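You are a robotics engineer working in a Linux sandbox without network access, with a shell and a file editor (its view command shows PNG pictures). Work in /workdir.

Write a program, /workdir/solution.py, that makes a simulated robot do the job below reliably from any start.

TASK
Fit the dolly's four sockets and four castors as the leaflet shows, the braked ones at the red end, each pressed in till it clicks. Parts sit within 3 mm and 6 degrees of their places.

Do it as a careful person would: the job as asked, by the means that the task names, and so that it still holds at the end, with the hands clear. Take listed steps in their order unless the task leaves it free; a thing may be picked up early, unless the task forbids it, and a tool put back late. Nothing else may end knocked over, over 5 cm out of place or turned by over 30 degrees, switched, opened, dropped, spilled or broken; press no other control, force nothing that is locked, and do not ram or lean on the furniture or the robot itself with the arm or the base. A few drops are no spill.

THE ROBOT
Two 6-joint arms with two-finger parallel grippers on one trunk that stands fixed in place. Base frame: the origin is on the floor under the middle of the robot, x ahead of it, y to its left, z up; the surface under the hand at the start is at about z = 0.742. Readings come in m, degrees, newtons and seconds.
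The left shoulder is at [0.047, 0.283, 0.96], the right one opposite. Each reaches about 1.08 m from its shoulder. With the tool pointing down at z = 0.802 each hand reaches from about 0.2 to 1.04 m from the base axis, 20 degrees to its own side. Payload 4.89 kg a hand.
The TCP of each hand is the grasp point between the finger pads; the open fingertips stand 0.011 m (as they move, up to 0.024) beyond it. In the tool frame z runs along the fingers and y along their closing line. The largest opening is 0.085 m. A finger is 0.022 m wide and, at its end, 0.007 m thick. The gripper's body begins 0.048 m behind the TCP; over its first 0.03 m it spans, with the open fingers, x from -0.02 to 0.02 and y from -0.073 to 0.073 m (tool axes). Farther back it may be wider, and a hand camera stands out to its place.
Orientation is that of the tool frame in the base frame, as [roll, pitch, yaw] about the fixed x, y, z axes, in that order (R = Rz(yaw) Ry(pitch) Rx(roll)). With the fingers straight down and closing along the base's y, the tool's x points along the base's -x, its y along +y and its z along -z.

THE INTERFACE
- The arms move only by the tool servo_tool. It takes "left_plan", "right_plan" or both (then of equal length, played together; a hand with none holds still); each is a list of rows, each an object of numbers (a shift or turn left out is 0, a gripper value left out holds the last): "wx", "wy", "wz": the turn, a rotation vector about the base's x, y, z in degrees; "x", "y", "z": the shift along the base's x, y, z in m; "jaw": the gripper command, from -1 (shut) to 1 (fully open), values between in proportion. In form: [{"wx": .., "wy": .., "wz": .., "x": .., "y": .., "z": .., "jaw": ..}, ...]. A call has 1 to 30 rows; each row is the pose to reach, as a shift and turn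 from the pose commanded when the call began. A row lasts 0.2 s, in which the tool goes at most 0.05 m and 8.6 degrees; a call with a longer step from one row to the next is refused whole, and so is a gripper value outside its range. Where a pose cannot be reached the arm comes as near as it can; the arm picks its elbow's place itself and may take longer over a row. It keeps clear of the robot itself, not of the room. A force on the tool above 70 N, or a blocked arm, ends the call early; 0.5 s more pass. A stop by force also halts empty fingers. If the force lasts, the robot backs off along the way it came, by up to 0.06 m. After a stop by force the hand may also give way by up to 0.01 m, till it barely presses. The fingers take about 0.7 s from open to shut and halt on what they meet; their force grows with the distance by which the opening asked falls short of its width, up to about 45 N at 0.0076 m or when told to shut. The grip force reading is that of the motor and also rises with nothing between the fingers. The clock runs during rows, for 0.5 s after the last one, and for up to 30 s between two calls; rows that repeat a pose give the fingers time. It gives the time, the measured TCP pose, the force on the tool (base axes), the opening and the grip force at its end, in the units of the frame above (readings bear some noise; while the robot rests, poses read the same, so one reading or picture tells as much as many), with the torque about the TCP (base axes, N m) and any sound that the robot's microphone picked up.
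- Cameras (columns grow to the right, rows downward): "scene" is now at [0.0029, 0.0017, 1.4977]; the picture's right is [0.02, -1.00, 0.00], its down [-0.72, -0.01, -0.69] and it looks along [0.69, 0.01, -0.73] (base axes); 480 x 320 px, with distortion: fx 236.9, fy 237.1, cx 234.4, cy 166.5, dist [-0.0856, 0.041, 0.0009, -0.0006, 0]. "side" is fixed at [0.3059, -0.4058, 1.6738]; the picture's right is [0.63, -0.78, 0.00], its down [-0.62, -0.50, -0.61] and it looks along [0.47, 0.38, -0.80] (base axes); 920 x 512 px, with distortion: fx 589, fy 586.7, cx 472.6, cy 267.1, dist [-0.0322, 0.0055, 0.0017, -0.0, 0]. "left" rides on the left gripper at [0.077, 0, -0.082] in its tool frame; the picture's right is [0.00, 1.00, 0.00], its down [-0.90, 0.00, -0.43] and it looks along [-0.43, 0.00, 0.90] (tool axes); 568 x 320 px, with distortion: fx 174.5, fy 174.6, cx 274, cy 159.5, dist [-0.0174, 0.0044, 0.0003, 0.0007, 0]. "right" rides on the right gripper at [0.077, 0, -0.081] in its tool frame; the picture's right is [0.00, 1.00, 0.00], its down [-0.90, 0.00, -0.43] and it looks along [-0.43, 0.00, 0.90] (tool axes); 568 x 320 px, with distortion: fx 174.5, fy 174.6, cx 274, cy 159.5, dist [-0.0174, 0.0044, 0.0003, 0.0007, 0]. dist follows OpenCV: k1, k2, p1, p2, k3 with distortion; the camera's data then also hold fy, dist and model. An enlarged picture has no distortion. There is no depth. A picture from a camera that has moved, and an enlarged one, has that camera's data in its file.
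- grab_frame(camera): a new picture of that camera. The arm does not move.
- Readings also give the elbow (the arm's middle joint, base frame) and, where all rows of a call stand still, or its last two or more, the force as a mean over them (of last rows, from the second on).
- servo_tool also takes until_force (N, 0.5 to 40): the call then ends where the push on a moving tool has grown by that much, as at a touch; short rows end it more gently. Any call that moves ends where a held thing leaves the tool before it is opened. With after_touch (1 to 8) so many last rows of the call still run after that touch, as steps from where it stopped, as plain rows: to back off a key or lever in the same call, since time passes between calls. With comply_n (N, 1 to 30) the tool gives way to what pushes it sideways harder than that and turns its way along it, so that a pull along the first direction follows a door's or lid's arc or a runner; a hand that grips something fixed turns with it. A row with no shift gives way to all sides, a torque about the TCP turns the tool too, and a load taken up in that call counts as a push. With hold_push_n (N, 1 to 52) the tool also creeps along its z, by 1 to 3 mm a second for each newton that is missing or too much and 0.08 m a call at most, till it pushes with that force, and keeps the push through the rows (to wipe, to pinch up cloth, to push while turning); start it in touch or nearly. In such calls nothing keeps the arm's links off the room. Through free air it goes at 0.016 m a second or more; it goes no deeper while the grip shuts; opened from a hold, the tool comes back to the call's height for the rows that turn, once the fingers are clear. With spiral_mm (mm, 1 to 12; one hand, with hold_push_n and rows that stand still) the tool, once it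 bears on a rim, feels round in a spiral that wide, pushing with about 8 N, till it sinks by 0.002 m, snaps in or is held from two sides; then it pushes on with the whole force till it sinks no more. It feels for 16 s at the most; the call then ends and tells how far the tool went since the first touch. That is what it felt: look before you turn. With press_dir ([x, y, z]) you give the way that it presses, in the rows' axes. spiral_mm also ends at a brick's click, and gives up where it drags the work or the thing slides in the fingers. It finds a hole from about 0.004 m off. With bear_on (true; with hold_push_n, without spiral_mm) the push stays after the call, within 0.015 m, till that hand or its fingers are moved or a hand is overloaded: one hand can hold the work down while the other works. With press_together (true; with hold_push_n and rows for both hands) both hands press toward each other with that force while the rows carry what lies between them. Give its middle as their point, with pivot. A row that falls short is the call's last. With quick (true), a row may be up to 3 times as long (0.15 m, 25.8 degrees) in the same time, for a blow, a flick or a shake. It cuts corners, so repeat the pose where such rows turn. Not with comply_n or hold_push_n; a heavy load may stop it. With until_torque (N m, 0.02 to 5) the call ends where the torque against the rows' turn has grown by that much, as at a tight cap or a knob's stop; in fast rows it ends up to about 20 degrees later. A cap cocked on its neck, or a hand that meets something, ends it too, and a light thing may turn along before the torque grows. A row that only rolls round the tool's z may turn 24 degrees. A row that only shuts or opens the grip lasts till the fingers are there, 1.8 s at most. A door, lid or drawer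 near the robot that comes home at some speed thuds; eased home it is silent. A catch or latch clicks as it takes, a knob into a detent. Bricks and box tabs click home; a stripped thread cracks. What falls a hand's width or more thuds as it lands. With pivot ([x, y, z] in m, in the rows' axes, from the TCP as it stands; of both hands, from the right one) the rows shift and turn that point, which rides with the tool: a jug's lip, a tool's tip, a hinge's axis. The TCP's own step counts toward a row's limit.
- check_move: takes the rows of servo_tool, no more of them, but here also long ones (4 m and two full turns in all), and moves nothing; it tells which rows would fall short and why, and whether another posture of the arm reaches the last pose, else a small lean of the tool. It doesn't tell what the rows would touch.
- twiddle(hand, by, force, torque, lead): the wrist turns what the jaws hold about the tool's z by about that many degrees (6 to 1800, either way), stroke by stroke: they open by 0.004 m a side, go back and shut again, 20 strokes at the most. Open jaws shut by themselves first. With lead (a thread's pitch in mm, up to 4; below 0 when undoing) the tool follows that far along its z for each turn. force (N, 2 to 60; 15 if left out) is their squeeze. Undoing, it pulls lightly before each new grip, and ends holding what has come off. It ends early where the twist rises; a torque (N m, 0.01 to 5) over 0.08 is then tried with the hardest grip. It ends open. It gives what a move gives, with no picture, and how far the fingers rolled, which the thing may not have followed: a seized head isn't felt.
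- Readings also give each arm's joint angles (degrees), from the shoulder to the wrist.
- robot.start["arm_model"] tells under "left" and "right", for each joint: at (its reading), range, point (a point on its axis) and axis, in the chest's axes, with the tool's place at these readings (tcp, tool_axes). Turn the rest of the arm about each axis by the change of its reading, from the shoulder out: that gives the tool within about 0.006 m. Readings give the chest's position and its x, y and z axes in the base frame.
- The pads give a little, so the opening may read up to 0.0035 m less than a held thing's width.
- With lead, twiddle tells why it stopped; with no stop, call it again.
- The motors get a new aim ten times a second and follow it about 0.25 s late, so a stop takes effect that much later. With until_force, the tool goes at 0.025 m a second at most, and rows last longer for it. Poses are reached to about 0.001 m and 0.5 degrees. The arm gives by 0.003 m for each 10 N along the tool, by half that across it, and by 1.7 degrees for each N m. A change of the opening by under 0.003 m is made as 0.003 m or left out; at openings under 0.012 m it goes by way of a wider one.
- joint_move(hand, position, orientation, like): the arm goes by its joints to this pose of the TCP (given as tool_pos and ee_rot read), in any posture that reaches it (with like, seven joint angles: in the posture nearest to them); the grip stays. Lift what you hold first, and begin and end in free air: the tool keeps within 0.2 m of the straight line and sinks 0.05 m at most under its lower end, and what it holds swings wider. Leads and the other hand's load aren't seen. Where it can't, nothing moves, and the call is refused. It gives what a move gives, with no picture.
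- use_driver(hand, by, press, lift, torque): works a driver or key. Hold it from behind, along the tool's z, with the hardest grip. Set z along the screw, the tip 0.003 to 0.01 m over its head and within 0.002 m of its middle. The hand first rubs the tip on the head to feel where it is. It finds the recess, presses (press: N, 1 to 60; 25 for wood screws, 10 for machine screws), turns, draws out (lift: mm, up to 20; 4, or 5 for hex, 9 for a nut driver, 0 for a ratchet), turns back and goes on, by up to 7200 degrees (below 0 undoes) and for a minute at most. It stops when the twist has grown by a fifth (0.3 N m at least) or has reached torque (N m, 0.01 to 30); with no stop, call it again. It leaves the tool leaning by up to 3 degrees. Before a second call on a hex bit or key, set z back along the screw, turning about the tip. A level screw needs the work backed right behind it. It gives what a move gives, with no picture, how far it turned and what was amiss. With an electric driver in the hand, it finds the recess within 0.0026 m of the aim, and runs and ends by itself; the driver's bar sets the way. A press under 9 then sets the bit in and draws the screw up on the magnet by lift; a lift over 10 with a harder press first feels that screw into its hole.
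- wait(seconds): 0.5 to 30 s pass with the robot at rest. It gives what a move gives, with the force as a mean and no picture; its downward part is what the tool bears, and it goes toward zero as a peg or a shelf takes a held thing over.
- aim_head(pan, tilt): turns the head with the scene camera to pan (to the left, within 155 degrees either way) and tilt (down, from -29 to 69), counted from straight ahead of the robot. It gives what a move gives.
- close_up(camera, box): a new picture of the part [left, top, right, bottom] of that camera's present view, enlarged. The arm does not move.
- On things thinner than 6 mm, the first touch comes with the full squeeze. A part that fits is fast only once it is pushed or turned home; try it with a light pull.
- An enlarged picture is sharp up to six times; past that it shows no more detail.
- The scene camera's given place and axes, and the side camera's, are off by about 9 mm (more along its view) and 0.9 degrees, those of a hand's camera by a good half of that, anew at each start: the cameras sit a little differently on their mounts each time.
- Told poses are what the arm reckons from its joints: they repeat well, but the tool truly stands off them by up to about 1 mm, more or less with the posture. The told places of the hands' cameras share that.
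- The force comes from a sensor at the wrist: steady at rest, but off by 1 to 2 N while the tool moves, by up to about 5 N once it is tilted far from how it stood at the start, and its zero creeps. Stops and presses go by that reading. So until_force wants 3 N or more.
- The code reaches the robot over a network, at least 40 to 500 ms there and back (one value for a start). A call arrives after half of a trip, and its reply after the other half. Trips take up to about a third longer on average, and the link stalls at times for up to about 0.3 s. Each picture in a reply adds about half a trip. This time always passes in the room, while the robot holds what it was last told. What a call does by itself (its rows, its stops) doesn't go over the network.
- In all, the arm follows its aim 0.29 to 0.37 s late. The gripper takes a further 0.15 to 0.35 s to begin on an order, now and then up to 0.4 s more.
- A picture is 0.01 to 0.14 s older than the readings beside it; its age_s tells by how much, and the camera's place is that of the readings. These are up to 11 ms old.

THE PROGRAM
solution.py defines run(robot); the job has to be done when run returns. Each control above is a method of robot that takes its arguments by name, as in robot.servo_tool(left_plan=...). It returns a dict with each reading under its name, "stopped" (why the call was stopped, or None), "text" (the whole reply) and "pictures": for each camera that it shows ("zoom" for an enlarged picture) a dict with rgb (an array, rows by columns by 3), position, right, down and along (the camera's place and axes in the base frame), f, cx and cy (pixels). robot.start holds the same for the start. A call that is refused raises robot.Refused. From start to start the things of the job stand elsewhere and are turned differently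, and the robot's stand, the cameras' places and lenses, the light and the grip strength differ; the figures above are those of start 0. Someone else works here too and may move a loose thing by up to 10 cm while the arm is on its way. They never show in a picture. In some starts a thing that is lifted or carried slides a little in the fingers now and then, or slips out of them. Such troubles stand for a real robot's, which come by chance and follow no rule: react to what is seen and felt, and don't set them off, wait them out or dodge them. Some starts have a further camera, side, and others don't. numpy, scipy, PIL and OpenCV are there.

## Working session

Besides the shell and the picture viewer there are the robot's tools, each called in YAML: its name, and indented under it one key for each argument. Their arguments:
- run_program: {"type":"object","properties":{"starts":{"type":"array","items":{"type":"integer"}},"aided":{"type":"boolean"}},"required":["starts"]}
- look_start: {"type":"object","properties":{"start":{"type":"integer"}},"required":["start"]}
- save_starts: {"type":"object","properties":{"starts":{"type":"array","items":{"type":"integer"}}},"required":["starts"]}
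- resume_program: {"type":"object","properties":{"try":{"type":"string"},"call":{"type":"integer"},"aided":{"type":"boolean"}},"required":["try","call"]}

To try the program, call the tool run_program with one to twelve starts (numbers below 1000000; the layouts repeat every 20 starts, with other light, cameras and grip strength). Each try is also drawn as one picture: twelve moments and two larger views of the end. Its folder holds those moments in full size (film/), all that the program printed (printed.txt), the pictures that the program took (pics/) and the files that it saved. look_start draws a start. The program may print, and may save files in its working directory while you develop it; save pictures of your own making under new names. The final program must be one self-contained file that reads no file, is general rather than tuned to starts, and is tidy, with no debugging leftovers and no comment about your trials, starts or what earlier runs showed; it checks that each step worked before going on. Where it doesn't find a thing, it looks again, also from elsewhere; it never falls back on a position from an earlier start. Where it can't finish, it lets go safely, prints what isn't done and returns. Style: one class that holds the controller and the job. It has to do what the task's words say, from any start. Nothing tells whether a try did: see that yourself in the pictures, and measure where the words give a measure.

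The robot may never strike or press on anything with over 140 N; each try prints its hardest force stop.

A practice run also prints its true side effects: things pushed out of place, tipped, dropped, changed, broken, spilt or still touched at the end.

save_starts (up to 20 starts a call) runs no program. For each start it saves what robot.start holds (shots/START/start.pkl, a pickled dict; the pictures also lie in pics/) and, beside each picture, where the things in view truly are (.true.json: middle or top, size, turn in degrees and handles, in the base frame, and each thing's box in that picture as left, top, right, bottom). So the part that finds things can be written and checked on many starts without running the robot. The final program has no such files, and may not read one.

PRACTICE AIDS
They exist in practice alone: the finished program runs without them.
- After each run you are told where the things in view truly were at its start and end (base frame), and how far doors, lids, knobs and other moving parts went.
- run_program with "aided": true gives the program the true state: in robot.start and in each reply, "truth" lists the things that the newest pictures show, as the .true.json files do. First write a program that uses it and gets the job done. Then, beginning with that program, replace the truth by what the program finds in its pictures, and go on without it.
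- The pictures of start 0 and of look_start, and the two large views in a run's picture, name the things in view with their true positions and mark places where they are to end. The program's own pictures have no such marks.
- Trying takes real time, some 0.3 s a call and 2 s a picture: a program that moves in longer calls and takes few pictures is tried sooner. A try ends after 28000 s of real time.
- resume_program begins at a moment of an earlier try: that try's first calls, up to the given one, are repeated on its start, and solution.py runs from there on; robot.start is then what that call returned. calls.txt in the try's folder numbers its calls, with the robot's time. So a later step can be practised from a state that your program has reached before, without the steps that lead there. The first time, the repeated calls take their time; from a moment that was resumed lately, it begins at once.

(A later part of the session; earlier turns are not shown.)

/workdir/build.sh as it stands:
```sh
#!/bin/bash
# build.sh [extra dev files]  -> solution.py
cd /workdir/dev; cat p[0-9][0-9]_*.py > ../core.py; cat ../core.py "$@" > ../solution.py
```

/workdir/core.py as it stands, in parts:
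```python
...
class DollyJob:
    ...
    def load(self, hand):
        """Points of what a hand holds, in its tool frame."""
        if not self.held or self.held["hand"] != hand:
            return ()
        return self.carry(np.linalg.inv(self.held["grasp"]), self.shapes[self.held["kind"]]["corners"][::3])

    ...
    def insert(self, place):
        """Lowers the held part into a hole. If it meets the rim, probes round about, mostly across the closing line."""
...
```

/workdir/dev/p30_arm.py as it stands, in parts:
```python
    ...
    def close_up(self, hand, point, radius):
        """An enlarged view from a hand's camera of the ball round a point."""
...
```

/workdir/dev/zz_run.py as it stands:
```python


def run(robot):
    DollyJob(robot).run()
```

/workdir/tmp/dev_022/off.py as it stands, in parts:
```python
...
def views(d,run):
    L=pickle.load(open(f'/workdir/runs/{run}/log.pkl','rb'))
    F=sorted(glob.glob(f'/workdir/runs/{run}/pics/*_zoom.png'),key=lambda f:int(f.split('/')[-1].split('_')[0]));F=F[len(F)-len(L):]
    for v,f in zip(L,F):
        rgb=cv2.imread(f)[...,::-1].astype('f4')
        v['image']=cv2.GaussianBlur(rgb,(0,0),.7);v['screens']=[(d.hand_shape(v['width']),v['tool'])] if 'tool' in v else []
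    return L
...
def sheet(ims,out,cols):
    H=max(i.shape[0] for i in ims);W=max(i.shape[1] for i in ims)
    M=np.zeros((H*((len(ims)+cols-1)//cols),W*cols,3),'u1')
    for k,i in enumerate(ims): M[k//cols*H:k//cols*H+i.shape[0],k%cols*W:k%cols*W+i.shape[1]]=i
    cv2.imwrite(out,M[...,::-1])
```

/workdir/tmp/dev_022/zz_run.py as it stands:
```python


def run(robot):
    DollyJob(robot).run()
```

run_program:
  starts: [1000,1021,1042,1063,1084,1105,1126,1147,1168,1189,1210,1231]
  aided: false

```text
start 1000: the program ran to its end; ended at 726 s after 313 calls; force stops 0; side effects: none; picture: runs/024_start1000/film.png
truly, at the start (base frame, m): dolly board middle [0.782, 0.033, 0.763], turned -96.0 degrees; castor socket middle [0.757, 0.428, 0.758], turned -34.0 degrees; castor socket middle [0.818, 0.44, 0.758], turned 110.0 degrees; castor socket middle [0.756, 0.25, 0.758], turned 127.0 degrees; castor socket middle [0.888, 0.279, 0.758], turned -102.0 degrees; braked castor middle [0.741, -0.232, 0.789], turned -88.0 degrees; braked castor middle [0.903, -0.429, 0.756], turned 72.0 degrees; plain castor middle [0.844, -0.221, 0.789], turned -88.0 degrees; plain castor middle [0.583, -0.219, 0.757], turned 15.0 degrees; socket holder middle [0.725, 0.329, 0.756], turned -86.0 degrees; castor holder middle [0.794, -0.254, 0.754], turned -88.0 degrees
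truly, at the end (base frame, m): dolly board middle [0.782, 0.032, 0.763], turned -96.0 degrees; castor socket middle [0.88, 0.148, 0.776], turned 13.0 degrees; castor socket middle [0.854, -0.101, 0.776], turned -86.0 degrees; castor socket middle [0.685, -0.083, 0.776], turned 131.0 degrees; castor socket middle [0.711, 0.165, 0.776], turned 10.0 degrees; braked castor middle [0.709, 0.145, 0.815], turned -96.0 degrees; braked castor middle [0.878, 0.128, 0.815], turned -96.0 degrees; plain castor middle [0.684, -0.096, 0.815], turned -96.0 degrees; plain castor middle [0.853, -0.114, 0.815], turned -95.0 degrees

start 1021: the program ran to its end; ended at 807 s after 307 calls; force stops 0; side effects: none; picture: runs/024_start1021/film.png
truly, at the start (base frame, m): dolly board middle [0.714, 0.088, 0.763], turned 169.0 degrees; castor socket middle [0.672, 0.496, 0.758], turned -103.0 degrees; castor socket middle [0.86, 0.459, 0.758], turned 5.0 degrees; castor socket middle [0.659, 0.434, 0.758], turned 144.0 degrees; castor socket middle [0.794, 0.314, 0.773], turned -150.0 degrees; braked castor middle [0.69, -0.155, 0.789], turned -107.0 degrees; braked castor middle [0.953, -0.288, 0.756], turned 77.0 degrees; plain castor middle [0.792, -0.177, 0.789], turned -107.0 degrees; plain castor middle [0.572, -0.35, 0.757], turned -162.0 degrees; socket holder middle [0.793, 0.378, 0.756], turned -85.0 degrees; castor holder middle [0.733, -0.193, 0.754], turned -107.0 degrees
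truly, at the end (base frame, m): dolly board middle [0.714, 0.087, 0.763], turned 169.0 degrees; castor socket middle [0.821, -0.019, 0.776], turned -53.0 degrees; castor socket middle [0.575, 0.026, 0.776], turned -19.0 degrees; castor socket middle [0.852, 0.148, 0.776], turned -103.0 degrees; castor socket middle [0.606, 0.194, 0.776], turned -87.0 degrees; braked castor middle [0.833, 0.152, 0.815], turned 169.0 degrees; braked castor middle [0.802, -0.015, 0.815], turned 169.0 degrees; plain castor middle [0.594, 0.196, 0.815], turned 169.0 degrees; plain castor middle [0.563, 0.029, 0.815], turned 169.0 degrees

start 1042: the program ran to its end; ended at 814 s after 351 calls; force stops 0; side effects: none; picture: runs/024_start1042/film.png
truly, at the start (base frame, m): dolly board middle [0.585, -0.016, 0.763], turned -75.0 degrees; castor socket middle [0.672, 0.389, 0.758], turned 129.0 degrees; castor socket middle [0.767, 0.372, 0.758], turned -57.0 degrees; castor socket middle [0.592, 0.24, 0.773], turned -95.0 degrees; castor socket middle [0.798, 0.31, 0.758], turned 35.0 degrees; braked castor middle [0.531, -0.283, 0.757], turned 158.0 degrees; braked castor middle [0.608, -0.506, 0.756], turned -158.0 degrees; plain castor middle [0.732, -0.283, 0.789], turned -90.0 degrees; plain castor middle [0.503, -0.393, 0.757], turned -8.0 degrees; socket holder middle [0.629, 0.271, 0.756], turned -95.0 degrees; castor holder middle [0.68, -0.315, 0.754], turned -90.0 degrees
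truly, at the end (base frame, m): dolly board middle [0.587, -0.015, 0.763], turned -75.0 degrees; castor socket middle [0.472, 0.083, 0.776], turned -8.0 degrees; castor socket middle [0.701, -0.114, 0.776], turned -91.0 degrees; castor socket middle [0.636, 0.127, 0.776], turned -111.0 degrees; castor socket middle [0.537, -0.158, 0.776], turned 27.0 degrees; braked castor middle [0.642, 0.108, 0.815], turned -74.0 degrees; braked castor middle [0.478, 0.064, 0.815], turned -75.0 degrees; plain castor middle [0.54, -0.171, 0.815], turned -75.0 degrees; plain castor middle [0.705, -0.126, 0.815], turned -74.0 degrees
Setback: the fingers did not close on the part as they should.

start 1063: the program ran to its end; ended at 1033 s after 414 calls; force stops 0; side effects: none; picture: runs/024_start1063/film.png
truly, at the start (base frame, m): dolly board middle [0.674, 0.043, 0.763], turned 14.0 degrees; castor socket middle [0.564, 0.435, 0.758], turned 42.0 degrees; castor socket middle [0.787, 0.368, 0.773], turned 52.0 degrees; castor socket middle [0.686, 0.308, 0.773], turned -140.0 degrees; castor socket middle [0.767, 0.296, 0.773], turned -83.0 degrees; braked castor middle [0.693, -0.158, 0.757], turned -154.0 degrees; braked castor middle [0.77, -0.398, 0.756], turned 101.0 degrees; plain castor middle [0.892, -0.241, 0.757], turned 155.0 degrees; plain castor middle [0.655, -0.259, 0.757], turned -21.0 degrees; socket holder middle [0.729, 0.326, 0.756], turned -83.0 degrees; castor holder middle [0.774, -0.275, 0.754], turned -91.0 degrees
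truly, at the end (base frame, m): dolly board middle [0.674, 0.043, 0.763], turned 14.0 degrees; castor socket middle [0.573, -0.07, 0.776], turned -119.0 degrees; castor socket middle [0.774, 0.156, 0.776], turned 179.0 degrees; castor socket middle [0.815, -0.009, 0.776], turned 170.0 degrees; castor socket middle [0.532, 0.095, 0.776], turned 88.0 degrees; braked castor middle [0.592, -0.065, 0.815], turned 14.0 degrees; braked castor middle [0.551, 0.1, 0.815], turned 14.0 degrees; plain castor middle [0.787, 0.159, 0.815], turned 14.0 degrees; plain castor middle [0.828, -0.006, 0.815], turned 14.0 degrees
Setback: the part has slipped out of the fingers.
Setback: the part has slipped out of the fingers.

start 1084: the program ran to its end; ended at 901 s after 377 calls; force stops 0; side effects: none; picture: runs/024_start1084/film.png
truly, at the start (base frame, m): dolly board middle [0.837, -0.012, 0.763], turned -177.0 degrees; castor socket middle [0.691, 0.313, 0.758], turned -156.0 degrees; castor socket middle [0.923, 0.257, 0.773], turned -104.0 degrees; castor socket middle [0.682, 0.196, 0.758], turned 168.0 degrees; castor socket middle [0.874, 0.186, 0.773], turned -73.0 degrees; braked castor middle [0.724, -0.225, 0.756], turned 172.0 degrees; braked castor middle [0.758, -0.455, 0.756], turned -80.0 degrees; plain castor middle [0.902, -0.162, 0.758], turned -66.0 degrees; plain castor middle [0.586, -0.255, 0.757], turned 121.0 degrees; castor holder middle [0.862, -0.28, 0.754], turned -81.0 degrees
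truly, at the end (base frame, m): dolly board middle [0.838, -0.012, 0.763], turned -177.0 degrees; castor socket middle [0.967, -0.09, 0.776], turned 169.0 degrees; castor socket middle [0.708, 0.066, 0.776], turned -176.0 degrees; castor socket middle [0.958, 0.08, 0.776], turned -39.0 degrees; castor socket middle [0.718, -0.104, 0.776], turned -120.0 degrees; braked castor middle [0.947, -0.091, 0.815], turned -177.0 degrees; braked castor middle [0.938, 0.079, 0.815], turned -177.0 degrees; plain castor middle [0.695, 0.065, 0.815], turned -176.0 degrees; plain castor middle [0.705, -0.105, 0.815], turned -177.0 degrees
Setback: a plain part is no longer where it was.

start 1105: the program ran to its end; ended at 771 s after 315 calls; force stops 0; side effects: none; picture: runs/024_start1105/film.png
truly, at the start (base frame, m): dolly board middle [0.762, 0.122, 0.763], turned 90.0 degrees; castor socket middle [0.622, 0.456, 0.773], turned -93.0 degrees; castor socket middle [0.672, 0.472, 0.758], turned -126.0 degrees; castor socket middle [0.606, 0.353, 0.773], turned 61.0 degrees; castor socket middle [0.829, 0.358, 0.758], turned -62.0 degrees; braked castor middle [0.509, -0.064, 0.756], turned -18.0 degrees; braked castor middle [0.611, -0.196, 0.772], turned 85.0 degrees; plain castor middle [0.831, -0.139, 0.789], turned -80.0 degrees; plain castor middle [0.744, -0.246, 0.789], turned -80.0 degrees; socket holder middle [0.666, 0.387, 0.756], turned -99.0 degrees; castor holder middle [0.785, -0.179, 0.754], turned -80.0 degrees
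truly, at the end (base frame, m): dolly board middle [0.762, 0.121, 0.763], turned 90.0 degrees; castor socket middle [0.848, -0.003, 0.776], turned -52.0 degrees; castor socket middle [0.847, 0.247, 0.776], turned 18.0 degrees; castor socket middle [0.678, -0.004, 0.776], turned 80.0 degrees; castor socket middle [0.677, 0.246, 0.776], turned 156.0 degrees; braked castor middle [0.678, 0.016, 0.815], turned 90.0 degrees; braked castor middle [0.847, 0.017, 0.815], turned 90.0 degrees; plain castor middle [0.677, 0.259, 0.815], turned 90.0 degrees; plain castor middle [0.847, 0.26, 0.815], turned 90.0 degrees; socket holder middle [0.666, 0.387, 0.756], turned -99.0 degrees
Setback: the fingers did not close on the part as they should.

start 1126: the program ran to its end; ended at 904 s after 399 calls; force stops 0; side effects: none; picture: runs/024_start1126/film.png
truly, at the start (base frame, m): dolly board middle [0.768, 0.105, 0.763], turned -26.0 degrees; castor socket middle [0.663, 0.424, 0.758], turned 70.0 degrees; castor socket middle [0.785, 0.504, 0.758], turned 104.0 degrees; castor socket middle [0.74, 0.373, 0.773], turned -17.0 degrees; castor socket middle [0.854, 0.397, 0.773], turned -111.0 degrees; braked castor middle [0.736, -0.125, 0.789], turned -153.0 degrees; braked castor middle [1.013, -0.294, 0.756], turned -99.0 degrees; plain castor middle [0.946, -0.175, 0.757], turned -21.0 degrees; plain castor middle [0.758, -0.35, 0.757], turned -86.0 degrees; socket holder middle [0.805, 0.397, 0.756], turned -96.0 degrees; castor holder middle [0.755, -0.21, 0.754], turned -88.0 degrees
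truly, at the end (base frame, m): dolly board middle [0.765, 0.106, 0.763], turned -26.0 degrees; castor socket middle [0.84, -0.025, 0.776], turned 35.0 degrees; castor socket middle [0.69, 0.237, 0.776], turned -98.0 degrees; castor socket middle [0.914, 0.128, 0.776], turned 85.0 degrees; castor socket middle [0.615, 0.085, 0.776], turned 170.0 degrees; braked castor middle [0.633, 0.076, 0.815], turned -26.0 degrees; braked castor middle [0.707, 0.229, 0.815], turned -26.0 degrees; plain castor middle [0.926, 0.122, 0.815], turned -26.0 degrees; plain castor middle [0.851, -0.031, 0.815], turned -26.0 degrees
Setback: the fingers did not close on the part as they should.
Setback: the part has slipped out of the fingers.

start 1147: the program ran to its end; ended at 841 s after 326 calls; force stops 0; side effects: none; picture: runs/024_start1147/film.png
truly, at the start (base frame, m): dolly board middle [0.76, 0.039, 0.763], turned -70.0 degrees; castor socket middle [0.687, 0.422, 0.758], turned -73.0 degrees; castor socket middle [0.789, 0.431, 0.758], turned -83.0 degrees; castor socket middle [0.697, 0.271, 0.773], turned 83.0 degrees; castor socket middle [0.803, 0.334, 0.753], turned 125.0 degrees; braked castor middle [0.696, -0.301, 0.789], turned -72.0 degrees; braked castor middle [0.89, -0.323, 0.757], turned -97.0 degrees; plain castor middle [0.826, -0.241, 0.789], turned 159.0 degrees; plain castor middle [0.642, -0.462, 0.757], turned -88.0 degrees; socket holder middle [0.72, 0.335, 0.756], turned -90.0 degrees; castor holder middle [0.753, -0.307, 0.754], turned -72.0 degrees
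truly, at the end (base frame, m): dolly board middle [0.76, 0.04, 0.763], turned -70.0 degrees; castor socket middle [0.797, 0.187, 0.776], turned -81.0 degrees; castor socket middle [0.638, 0.129, 0.776], turned -85.0 degrees; castor socket middle [0.723, -0.106, 0.776], turned 98.0 degrees; castor socket middle [0.883, -0.048, 0.776], turned 95.0 degrees; braked castor middle [0.644, 0.11, 0.815], turned -70.0 degrees; braked castor middle [0.804, 0.168, 0.815], turned -70.0 degrees; plain castor middle [0.728, -0.118, 0.815], turned -70.0 degrees; plain castor middle [0.888, -0.06, 0.815], turned -70.0 degrees

start 1168: the program ran to its end; ended at 935 s after 355 calls; force stops 0; side effects: none; picture: runs/024_start1168/film.png
truly, at the start (base frame, m): dolly board middle [0.707, -0.017, 0.763], turned -99.0 degrees; castor socket middle [0.655, 0.38, 0.758], turned 144.0 degrees; castor socket middle [0.805, 0.357, 0.758], turned -173.0 degrees; castor socket middle [0.606, 0.291, 0.758], turned 130.0 degrees; castor socket middle [0.813, 0.208, 0.773], turned 164.0 degrees; braked castor middle [0.572, -0.271, 0.756], turned 127.0 degrees; braked castor middle [0.888, -0.48, 0.756], turned 111.0 degrees; plain castor middle [0.852, -0.29, 0.757], turned 163.0 degrees; plain castor middle [0.578, -0.411, 0.757], turned -168.0 degrees; socket holder middle [0.759, 0.265, 0.756], turned -85.0 degrees; castor holder middle [0.73, -0.315, 0.754], turned -90.0 degrees; dolly leaflet middle [1.039, 0.1, 0.875], turned -89.0 degrees
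truly, at the end (base frame, m): dolly board middle [0.707, -0.017, 0.763], turned -99.0 degrees; castor socket middle [0.771, -0.154, 0.776], turned -145.0 degrees; castor socket middle [0.603, -0.126, 0.776], turned -25.0 degrees; castor socket middle [0.644, 0.12, 0.776], turned -36.0 degrees; castor socket middle [0.812, 0.092, 0.776], turned -115.0 degrees; braked castor middle [0.641, 0.101, 0.815], turned -99.0 degrees; braked castor middle [0.809, 0.073, 0.815], turned -99.0 degrees; plain castor middle [0.769, -0.167, 0.815], turned -99.0 degrees; plain castor middle [0.601, -0.139, 0.815], turned -99.0 degrees

start 1189: the program ran to its end; ended at 965 s after 372 calls; force stops 0; side effects: none; picture: runs/024_start1189/film.png
truly, at the start (base frame, m): dolly board middle [0.641, 0.038, 0.763], turned 14.0 degrees; castor socket middle [0.676, 0.329, 0.773], turned -93.0 degrees; castor socket middle [0.74, 0.395, 0.758], turned 23.0 degrees; castor socket middle [0.621, 0.254, 0.758], turned -20.0 degrees; castor socket middle [0.812, 0.254, 0.753], turned 99.0 degrees; braked castor middle [0.606, -0.24, 0.789], turned -123.0 degrees; braked castor middle [0.847, -0.475, 0.756], turned -42.0 degrees; plain castor middle [0.845, -0.329, 0.757], turned -26.0 degrees; plain castor middle [0.532, -0.349, 0.757], turned 35.0 degrees; castor holder middle [0.637, -0.288, 0.754], turned -123.0 degrees; socket holder middle [0.724, 0.29, 0.756], turned -93.0 degrees
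truly, at the end (base frame, m): dolly board middle [0.641, 0.038, 0.763], turned 14.0 degrees; castor socket middle [0.54, -0.075, 0.776], turned 62.0 degrees; castor socket middle [0.741, 0.15, 0.776], turned 162.0 degrees; castor socket middle [0.499, 0.09, 0.776], turned 179.0 degrees; castor socket middle [0.782, -0.015, 0.776], turned 59.0 degrees; braked castor middle [0.559, -0.07, 0.815], turned 13.0 degrees; braked castor middle [0.518, 0.095, 0.815], turned 14.0 degrees; plain castor middle [0.795, -0.011, 0.815], turned 14.0 degrees; plain castor middle [0.754, 0.154, 0.815], turned 14.0 degrees
Setback: the part does not show in the fingers as it should.

start 1210: the program ran to its end; ended at 744 s after 291 calls; force stops 0; side effects: none; picture: runs/024_start1210/film.png
truly, at the start (base frame, m): dolly board middle [0.665, -0.039, 0.763], turned 20.0 degrees; castor socket middle [0.649, 0.343, 0.758], turned -77.0 degrees; castor socket middle [0.725, 0.332, 0.758], turned -108.0 degrees; castor socket middle [0.593, 0.224, 0.758], turned -173.0 degrees; castor socket middle [0.776, 0.154, 0.754], turned 91.0 degrees; braked castor middle [0.778, -0.289, 0.756], turned -45.0 degrees; braked castor middle [0.761, -0.476, 0.789], turned -110.0 degrees; plain castor middle [0.833, -0.337, 0.777], turned -104.0 degrees; plain castor middle [0.498, -0.317, 0.757], turned 137.0 degrees; socket holder middle [0.67, 0.235, 0.756], turned -90.0 degrees; castor holder middle [0.735, -0.397, 0.754], turned -110.0 degrees
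truly, at the end (base frame, m): dolly board middle [0.665, -0.039, 0.763], turned 20.0 degrees; castor socket middle [0.577, -0.162, 0.776], turned -114.0 degrees; castor socket middle [0.518, -0.003, 0.776], turned 125.0 degrees; castor socket middle [0.812, -0.075, 0.776], turned 34.0 degrees; castor socket middle [0.752, 0.084, 0.776], turned 143.0 degrees; braked castor middle [0.537, 0.004, 0.815], turned 21.0 degrees; braked castor middle [0.596, -0.156, 0.815], turned 20.0 degrees; plain castor middle [0.824, -0.07, 0.815], turned 21.0 degrees; plain castor middle [0.765, 0.089, 0.815], turned 21.0 degrees

start 1231: the program ran to its end; ended at 921 s after 349 calls; force stops 0; side effects: none; picture: runs/024_start1231/film.png
truly, at the start (base frame, m): dolly board middle [0.771, 0.001, 0.763], turned -91.0 degrees; castor socket middle [0.63, 0.356, 0.758], turned -145.0 degrees; castor socket middle [0.762, 0.383, 0.758], turned 92.0 degrees; castor socket middle [0.706, 0.199, 0.753], turned -172.0 degrees; castor socket middle [0.81, 0.247, 0.758], turned -142.0 degrees; braked castor middle [0.55, -0.224, 0.756], turned -23.0 degrees; braked castor middle [0.705, -0.426, 0.783], turned 40.0 degrees; plain castor middle [0.873, -0.24, 0.757], turned -169.0 degrees; plain castor middle [0.594, -0.382, 0.789], turned -97.0 degrees; socket holder middle [0.72, 0.285, 0.756], turned -90.0 degrees; castor holder middle [0.653, -0.33, 0.754], turned -97.0 degrees
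truly, at the end (base frame, m): dolly board middle [0.771, 0.001, 0.763], turned -91.0 degrees; castor socket middle [0.688, 0.127, 0.776], turned -14.0 degrees; castor socket middle [0.684, -0.123, 0.776], turned -48.0 degrees; castor socket middle [0.854, -0.126, 0.776], turned -55.0 degrees; castor socket middle [0.858, 0.124, 0.776], turned -27.0 degrees; braked castor middle [0.858, 0.104, 0.815], turned -90.0 degrees; braked castor middle [0.687, 0.107, 0.815], turned -91.0 degrees; plain castor middle [0.853, -0.139, 0.815], turned -91.0 degrees; plain castor middle [0.683, -0.136, 0.815], turned -91.0 degrees
Setback: the fingers met something on the way to a part.
```

```bash
cd /workdir; cp solution.py tmp/solution_024.py; cat > tmp/chk.py <<'E'
import numpy as np,sys
# start | board x y yaw | 4 sockets x y | 2 braked x y yaw | 2 plain x y yaw   (mm, degrees; all z read 0.776 / 0.815)
for l in open(sys.argv[1]):
    s,b,so,br,pl=[np.array(p.split(),float) for p in l.split('|')]
    a=np.radians(b[2]); R=np.array([[np.cos(a),-np.sin(a)],[np.sin(a),np.cos(a)]]); loc=lambda p:(p-b[:2])@R
    so=loc(so.reshape(4,2)); br=br.reshape(2,3); pl=pl.reshape(2,3)
    es=np.linalg.norm(np.abs(so)-[125,85],axis=1).max(); assert len({tuple(np.sign(p)) for p in so})==4
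    f=lambda c,x:np.linalg.norm(np.c_[loc(c[:,:2])[:,0]-x,np.abs(loc(c[:,:2])[:,1])-85],axis=1).max()
    ey=np.abs((np.r_[br[:,2],pl[:,2]]-b[2]+180)%360-180).max()
    print(int(s[0]),'socket %.1f braked %.1f plain %.1f mm, yaw %.0f'%(es,f(br,-125+19.7),f(pl,125+13),ey))
E
cat > tmp/e24.txt <<'E'
1000|782 32 -96|880 148 854 -101 685 -83 711 165|709 145 -96 878 128 -96|684 -96 -96 853 -114 -95
1021|714 87 169|821 -19 575 26 852 148 606 194|833 152 169 802 -15 169|594 196 169 563 29 169
1042|587 -15 -75|472 83 701 -114 636 127 537 -158|642 108 -74 478 64 -75|540 -171 -75 705 -126 -74
1063|674 43 14|573 -70 774 156 815 -9 532 95|592 -65 14 551 100 14|787 159 14 828 -6 14
1084|838 -12 -177|967 -90 708 66 958 80 718 -104|947 -91 -177 938 79 -177|695 65 -176 705 -105 -177
1105|762 121 90|848 -3 847 247 678 -4 677 246|678 16 90 847 17 90|677 259 90 847 260 90
1126|765 106 -26|840 -25 690 237 914 128 615 85|633 76 -26 707 229 -26|926 122 -26 851 -31 -26
1147|760 40 -70|797 187 638 129 723 -106 883 -48|644 110 -70 804 168 -70|728 -118 -70 888 -60 -70
1168|707 -17 -99|771 -154 603 -126 644 120 812 92|641 101 -99 809 73 -99|769 -167 -99 601 -139 -99
1189|641 38 14|540 -75 741 150 499 90 782 -15|559 -70 13 518 95 14|795 -11 14 754 154 14
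1210|665 -39 20|577 -162 518 -3 812 -75 752 84|537 4 21 596 -156 20|824 -70 21 765 89 21
1231|771 1 -91|688 127 684 -123 854 -126 858 124|858 104 -90 687 107 -91|853 -139 -91 683 -136 -91
E
python tmp/chk.py tmp/e24.txt
```

```text
1000 socket 0.7 braked 0.8 plain 1.0 mm, yaw 1
1021 socket 1.7 braked 1.8 plain 1.1 mm, yaw 0
1042 socket 1.1 braked 0.8 plain 0.9 mm, yaw 1
1063 socket 0.9 braked 0.4 plain 0.5 mm, yaw 0
1084 socket 0.8 braked 0.9 plain 1.0 mm, yaw 1
1105 socket 1.4 braked 1.3 plain 1.0 mm, yaw 0
1126 socket 0.7 braked 0.8 plain 0.8 mm, yaw 0
1147 socket 0.9 braked 0.2 plain 1.1 mm, yaw 0
1168 socket 1.9 braked 1.7 plain 1.1 mm, yaw 0
1189 socket 1.1 braked 0.4 plain 0.5 mm, yaw 1
1210 socket 1.4 braked 1.4 plain 1.7 mm, yaw 1
1231 socket 0.6 braked 1.1 plain 0.8 mm, yaw 1
```

View /workdir/runs/024_start1126/film.png

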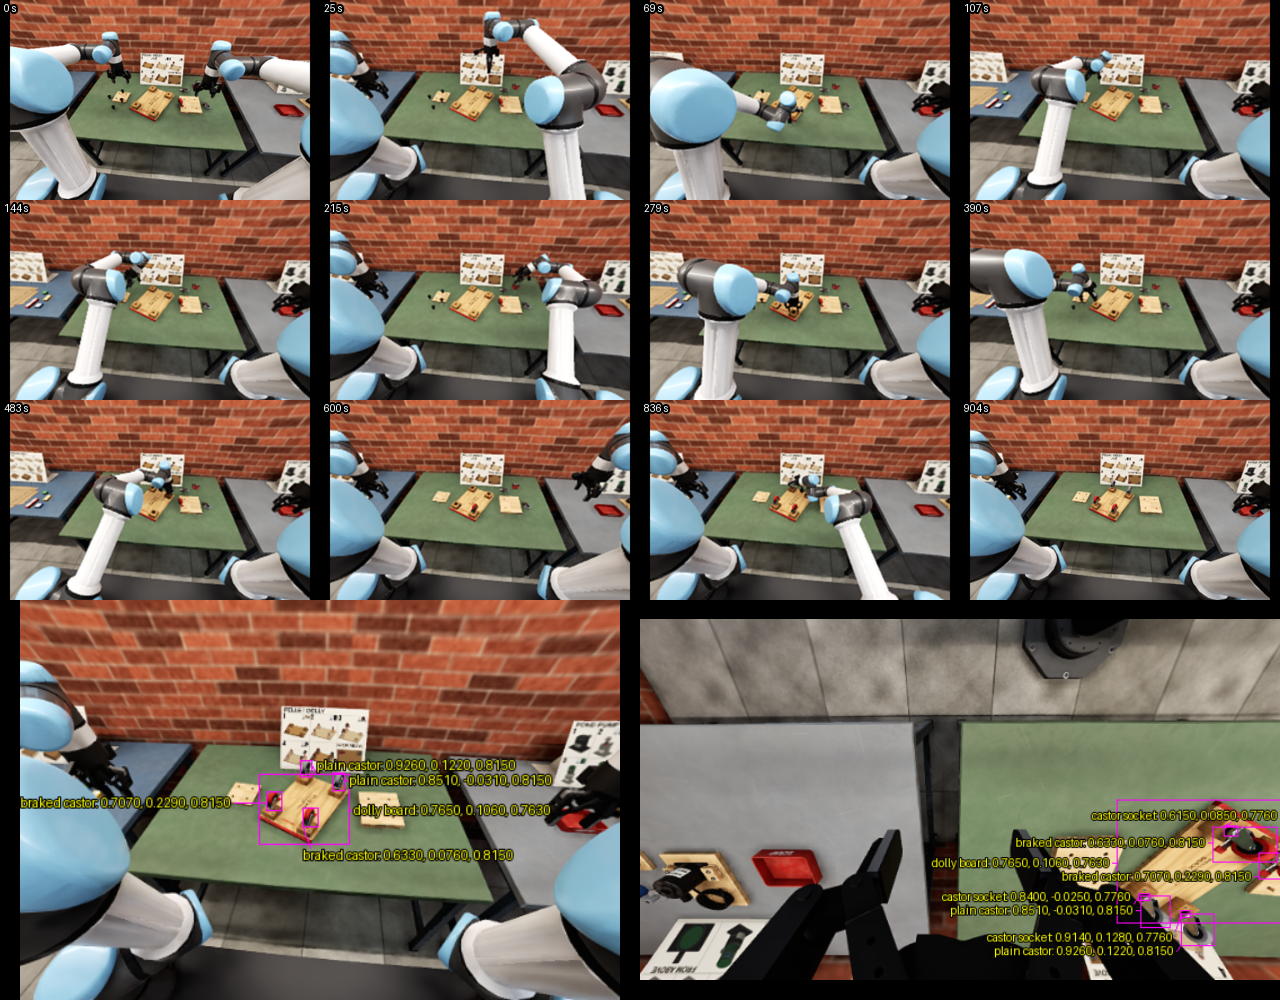

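```bash
cd /workdir; cat > tmp/sb.py <<'E'
import sys,glob,json,cv2,numpy as np
sys.path.insert(0,'/workdir/dev')
from off import sheet
ims=[]
for run in sys.argv[1:]:
    F=sorted(glob.glob(f'runs/{run}/pics/*_zoom.json'),key=lambda f:int(f.split('/')[-1].split('_')[0]))
    J=[json.load(open(f)) for f in F]
    z=[(j.get('position') or j['camera']['position'])[2] for j in J]
    hi=[v>1.15 for v in z]
    for i in range(8,len(F)-6):
        if all(hi[i:i+6]) and not hi[i-1]:
            print(run,[f.split('/')[-1][:3] for f in F[i-2:i+8]])
            for k in (i-2,i-1,i+6):
                im=cv2.imread(F[k].replace('.json','.png'))[...,::-1].copy(); cv2.putText(im,run[9:]+' '+F[k].split('/')[-1][:3],(2,14),0,.5,(255,0,255)); ims.append(im)
sheet(ims,'tmp/a.png',3)
E
rm -f tmp/a.png; python tmp/sb.py 024_start1042 024_start1105 024_start1126 024_start1189
```

```text
024_start1042 ['141', '150', '158', '160', '162', '165', '167', '170', '174', '176']
024_start1105 ['194', '203', '212', '214', '216', '219', '221', '224', '227', '230']
024_start1126 ['141', '151', '159', '161', '163', '166', '168', '171', '175', '177']
024_start1126 ['273', '287', '298', '300', '302', '306', '308', '310', '312', '314']
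024_start1189 ['132', '135', '144', '146', '148', '152', '154', '156', '160', '162']
```

View /workdir/tmp/a.png

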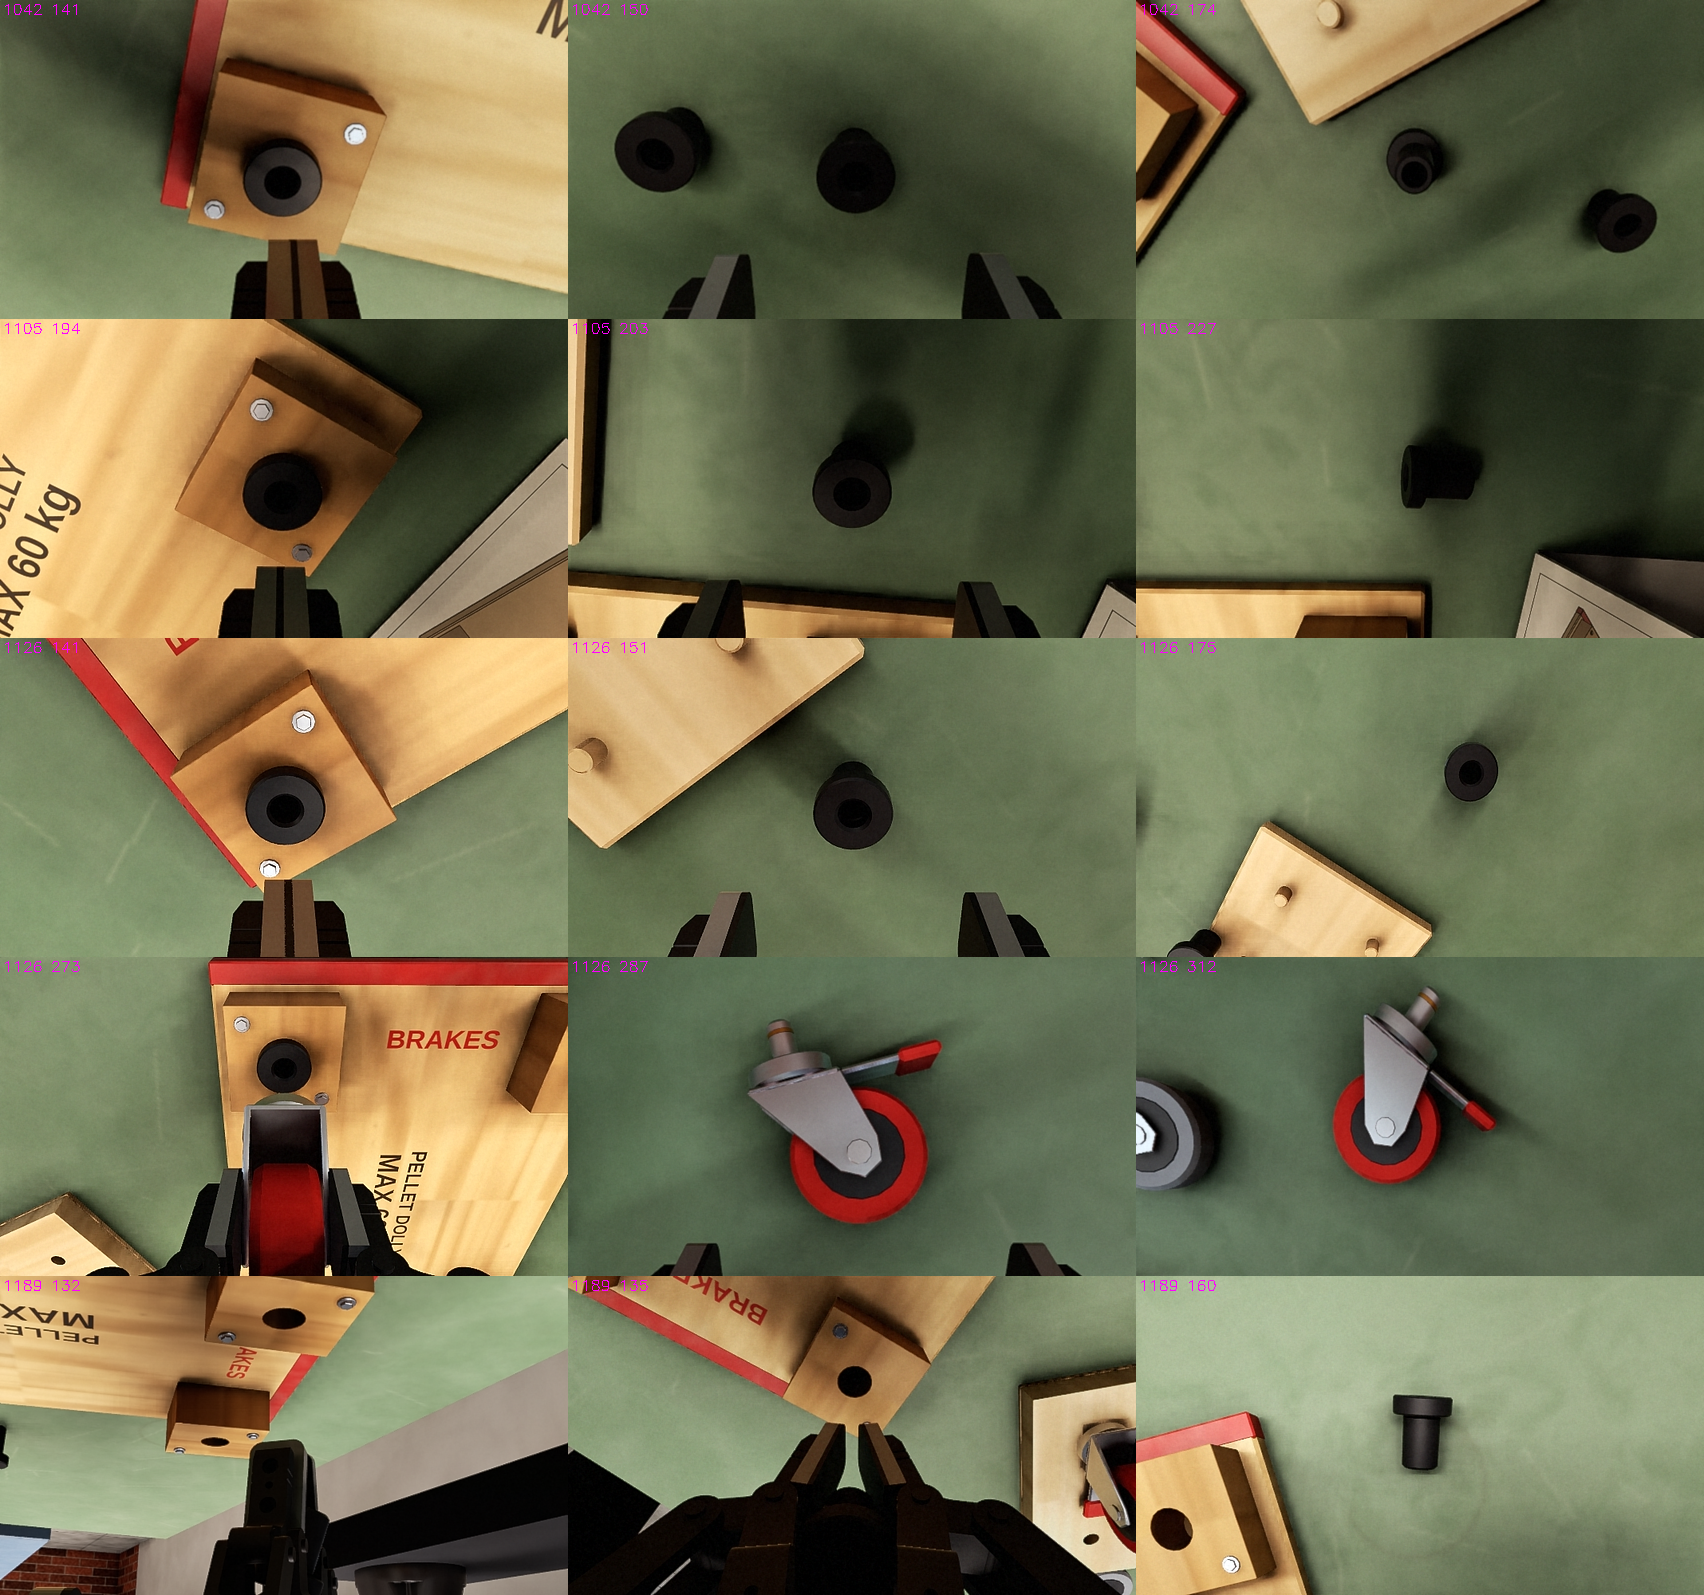

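```bash
cd /workdir; sed -n '147,158p' runs/024_start1042/calls.txt; sed -n '201,210p' runs/024_start1105/calls.txt;  sed -n '149,158p' runs/024_start1126/calls.txt; cat > solution.py <<'E'
def run(robot):
    r = robot.start
    print('\n'.join(l for l in r['text'].split('\n') if l.startswith(('t:', 'stop', 'left_tool', 'left_grip', 'left_contact', 'left_grasp', 'heard'))))
    p = robot.close_up(camera='left', box=[194, 115, 374, 216])
    print([(t['centre'], t.get('tilt')) for t in p.get('truth') or [] if t['name'] == 'castor socket'])
E
```

```text
147 366.6 s servo_tool
148 366.8 s close_up
149 368.2 s servo_tool
150 371.5 s servo_tool
151 373.7 s servo_tool
152 375.2 s servo_tool
153 377.1 s servo_tool
154 381.8 s servo_tool
155 381.9 s close_up
156 386.6 s servo_tool
157 386.7 s close_up
158 388.6 s servo_tool
201 495.7 s servo_tool
202 499.2 s servo_tool
203 502.5 s servo_tool
204 506.2 s servo_tool
205 509.5 s servo_tool
206 509.8 s close_up
207 514.1 s servo_tool
208 518.3 s servo_tool
209 518.5 s close_up
210 520.6 s servo_tool
149 363.6 s close_up
150 364.9 s servo_tool
151 368.3 s servo_tool
152 369.8 s servo_tool
153 371.3 s servo_tool
154 375.1 s servo_tool
155 378.8 s servo_tool
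156 384.4 s servo_tool
157 384.4 s close_up
158 389.9 s servo_tool
```

resume_program:
  try: "024_start1042"
  call: 151
  aided: true

```text
start 1042: the program ran to its end; ended at 374 s after 1 calls; force stops 0; side effects: dl socket3 is still touched; picture: runs/025_start1042/film.png
truly, at the start (base frame, m): dolly board middle [0.585, -0.016, 0.763], turned -75.0 degrees; castor socket middle [0.672, 0.389, 0.758], turned 129.0 degrees; castor socket middle [0.767, 0.372, 0.758], turned -57.0 degrees; castor socket middle [0.592, 0.24, 0.773], turned -95.0 degrees; castor socket middle [0.798, 0.31, 0.758], turned 35.0 degrees; braked castor middle [0.531, -0.283, 0.757], turned 158.0 degrees; braked castor middle [0.608, -0.506, 0.756], turned -158.0 degrees; plain castor middle [0.732, -0.283, 0.789], turned -90.0 degrees; plain castor middle [0.503, -0.393, 0.757], turned -8.0 degrees; socket holder middle [0.629, 0.271, 0.756], turned -95.0 degrees; castor holder middle [0.68, -0.315, 0.754], turned -90.0 degrees
truly, at the end (base frame, m): 
t: 373.7
left_tool_pos: [0.5972, 0.2395, 0.8013]
left_contact_force: [0.7, -0.3, -0.1]
left_grip_width: 0.0275
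left_grasp_force: 46.8
[]
```

resume_program:
  try: "024_start1042"
  call: 150
  aided: true

```text
start 1042: the program ran to its end; ended at 372 s after 1 calls; force stops 0; side effects: none; picture: runs/026_start1042/film.png
truly, at the start (base frame, m): dolly board middle [0.585, -0.016, 0.763], turned -75.0 degrees; castor socket middle [0.672, 0.389, 0.758], turned 129.0 degrees; castor socket middle [0.767, 0.372, 0.758], turned -57.0 degrees; castor socket middle [0.592, 0.24, 0.773], turned -95.0 degrees; castor socket middle [0.798, 0.31, 0.758], turned 35.0 degrees; braked castor middle [0.531, -0.283, 0.757], turned 158.0 degrees; braked castor middle [0.608, -0.506, 0.756], turned -158.0 degrees; plain castor middle [0.732, -0.283, 0.789], turned -90.0 degrees; plain castor middle [0.503, -0.393, 0.757], turned -8.0 degrees; socket holder middle [0.629, 0.271, 0.756], turned -95.0 degrees; castor holder middle [0.68, -0.315, 0.754], turned -90.0 degrees
truly, at the end (base frame, m): 
t: 371.5
left_tool_pos: [0.5976, 0.2387, 0.8012]
left_contact_force: [0.6, -0.4, 0.3]
left_grip_width: 0.0505
left_grasp_force: 0.2
[]
```

```bash
cd /workdir; cat runs/024_start1042/pics/150_zoom.json; echo; ls runs/024_start1042/pics | grep png | sort -n | tr '\n' ' ' | sed 's/_zoom.png//g'; echo; grep close_up runs/024_start1042/calls.txt | cut -d' ' -f1 | tr '\n' ' '; head -3 runs/024_start1042/calls.txt; ls runs/025_start1042/pics
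```

```text
{"position": [0.704, 0.33, 0.9383], "right": [-0.5554, 0.8315, -0.0047], "down": [0.7494, 0.5029, 0.4308], "along": [0.3606, 0.2358, -0.9025], "f": 492.0, "cx": 279.8, "cy": 194.2, "age_s": 0.036}
000_left.png 000_right.png 000_scene.png 000_side.png 004 006 009 013 015 018 021 023 026 028 032 035 039 041 044 046 050 053 056 058 061 064 066 069 073 077 079 082 085 089 092 094 097 099 103 105 109 111 113 116 118 121 124 132 134 141 150 158 160 162 165 167 170 174 176 178 180 188 190 197 205 213 215 222 231 239 245 248 250 254 262 264 272 283 290 292 300 314 322 324 332 346 354 357 368 376 378 387 
3 5 7 10 12 14 16 18 20 22 25 27 30 32 34 36 39 41 43 45 47 49 51 53 56 59 61 63 66 69 71 73 75 77 80 82 85 87 89 91 93 96 98 105 107 113 121 128 130 132 135 137 139 142 144 146 148 155 157 163 171 178 180 186 195 202 208 210 212 216 223 225 232 242 249 251 258 271 279 281 288 301 309 312 322 330 332 340 1 3.1 s servo_tool
2 6.7 s servo_tool
3 6.8 s close_up
186_zoom.json
186_zoom.png
```

```bash
cd /workdir; sed -n '119,129p' runs/024_start1042/calls.txt; cat > solution.py <<'E'
def show(r):
    print(' '.join(l for l in r['text'].split('\n') if l.startswith(('t:', 'stop', 'left_tool', 'left_grip', 'left_contact', 'left_grasp', 'heard'))))
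    p = robot.grab_frame(camera='left')
    print([(t['centre'], t.get('tilt')) for t in p.get('truth') or [] if t['name'] == 'castor socket'])
def run(r):
    global robot
    robot = r
    show(robot.start)
E
```

```text
119 295.3 s servo_tool
120 298.8 s servo_tool
121 298.9 s close_up
122 300.3 s servo_tool
123 303.7 s servo_tool
124 305.5 s servo_tool
125 307.0 s servo_tool
126 308.8 s servo_tool
127 311.8 s servo_tool
128 311.9 s close_up
129 314.4 s servo_tool
```

resume_program:
  try: "024_start1042"
  call: 123
  aided: true

```text
start 1042: the program ran to its end; ended at 304 s after 1 calls; force stops 0; side effects: none; picture: runs/027_start1042/film.png
truly, at the start (base frame, m): dolly board middle [0.585, -0.016, 0.763], turned -75.0 degrees; castor socket middle [0.672, 0.389, 0.758], turned 129.0 degrees; castor socket middle [0.767, 0.372, 0.758], turned -57.0 degrees; castor socket middle [0.592, 0.24, 0.773], turned -95.0 degrees; castor socket middle [0.798, 0.31, 0.758], turned 35.0 degrees; braked castor middle [0.531, -0.283, 0.757], turned 158.0 degrees; braked castor middle [0.608, -0.506, 0.756], turned -158.0 degrees; plain castor middle [0.732, -0.283, 0.789], turned -90.0 degrees; plain castor middle [0.503, -0.393, 0.757], turned -8.0 degrees; socket holder middle [0.629, 0.271, 0.756], turned -95.0 degrees; castor holder middle [0.68, -0.315, 0.754], turned -90.0 degrees
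truly, at the end (base frame, m): 
t: 303.7 left_tool_pos: [0.7678, 0.3722, 0.787] left_contact_force: [-0.4, 0.2, -0.3] left_grip_width: 0.05 left_grasp_force: 0.2
[]
```

resume_program:
  try: "024_start1042"
  call: 124
  aided: true

```text
start 1042: the program ran to its end; ended at 306 s after 1 calls; force stops 0; side effects: none; picture: runs/028_start1042/film.png
truly, at the start (base frame, m): dolly board middle [0.585, -0.016, 0.763], turned -75.0 degrees; castor socket middle [0.672, 0.389, 0.758], turned 129.0 degrees; castor socket middle [0.767, 0.372, 0.758], turned -57.0 degrees; castor socket middle [0.592, 0.24, 0.773], turned -95.0 degrees; castor socket middle [0.798, 0.31, 0.758], turned 35.0 degrees; braked castor middle [0.531, -0.283, 0.757], turned 158.0 degrees; braked castor middle [0.608, -0.506, 0.756], turned -158.0 degrees; plain castor middle [0.732, -0.283, 0.789], turned -90.0 degrees; plain castor middle [0.503, -0.393, 0.757], turned -8.0 degrees; socket holder middle [0.629, 0.271, 0.756], turned -95.0 degrees; castor holder middle [0.68, -0.315, 0.754], turned -90.0 degrees
truly, at the end (base frame, m): 
t: 305.5 left_tool_pos: [0.7678, 0.3722, 0.787] left_contact_force: [-0.5, 0.1, 0.3] left_grip_width: 0.0 left_grasp_force: 37.8
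[]
```

```bash
cd /workdir; cp tmp/solution_024.py solution.py; ls runs/027_start1042/pics runs/028_start1042/pics; python - <<'E'
import cv2,glob,numpy as np
a=[cv2.imread(sorted(glob.glob(f'/workdir/runs/{r}_start1042/pics/*left.png'))[-1]) for r in ('027','028')]
cv2.imwrite('/workdir/tmp/a.png',np.hstack([cv2.resize(i[60:320,130:430],None,fx=2.5,fy=2.5,interpolation=cv2.INTER_CUBIC) for i in a]))
E
```

```text
runs/027_start1042/pics:
154_left.json
154_left.png

runs/028_start1042/pics:
156_left.json
156_left.png
```

View /workdir/tmp/a.png

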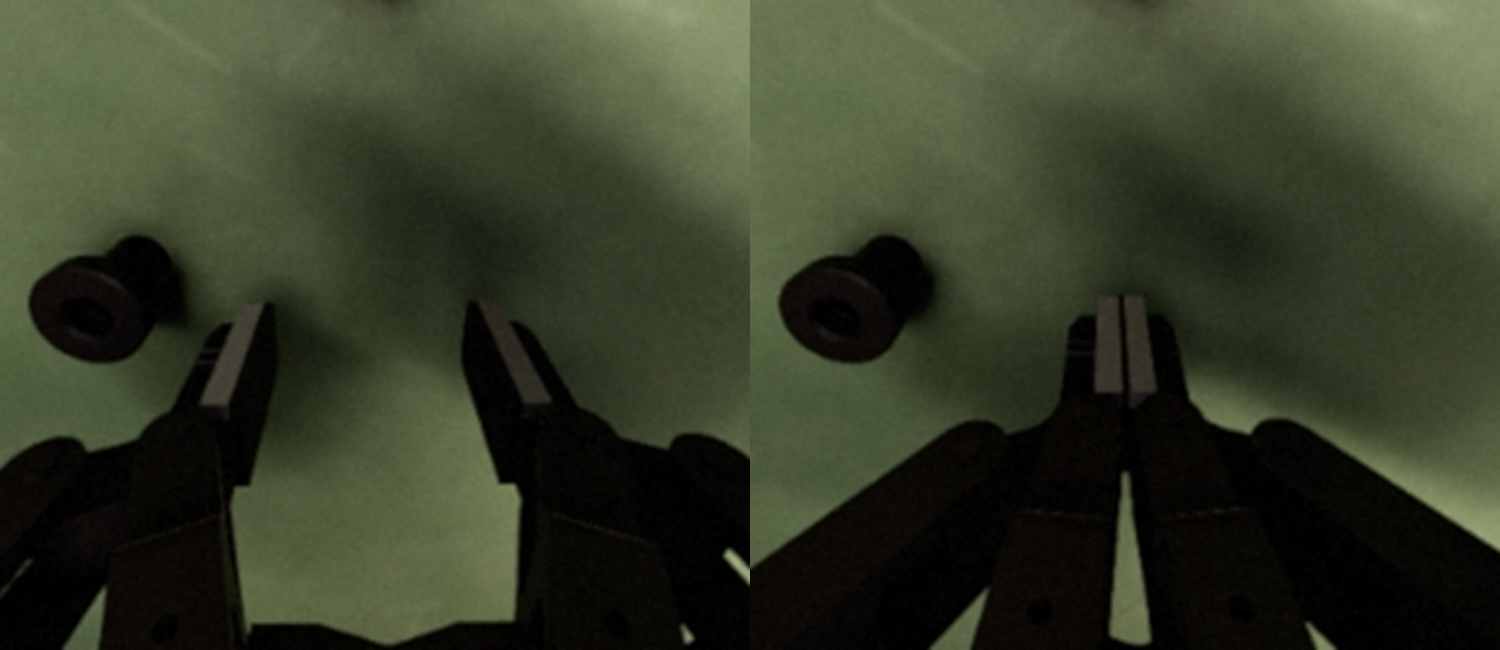

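```bash
cd /workdir; ./build.sh zz_run.py; cmp solution.py tmp/solution_024.py && echo same
```

```text
same
```

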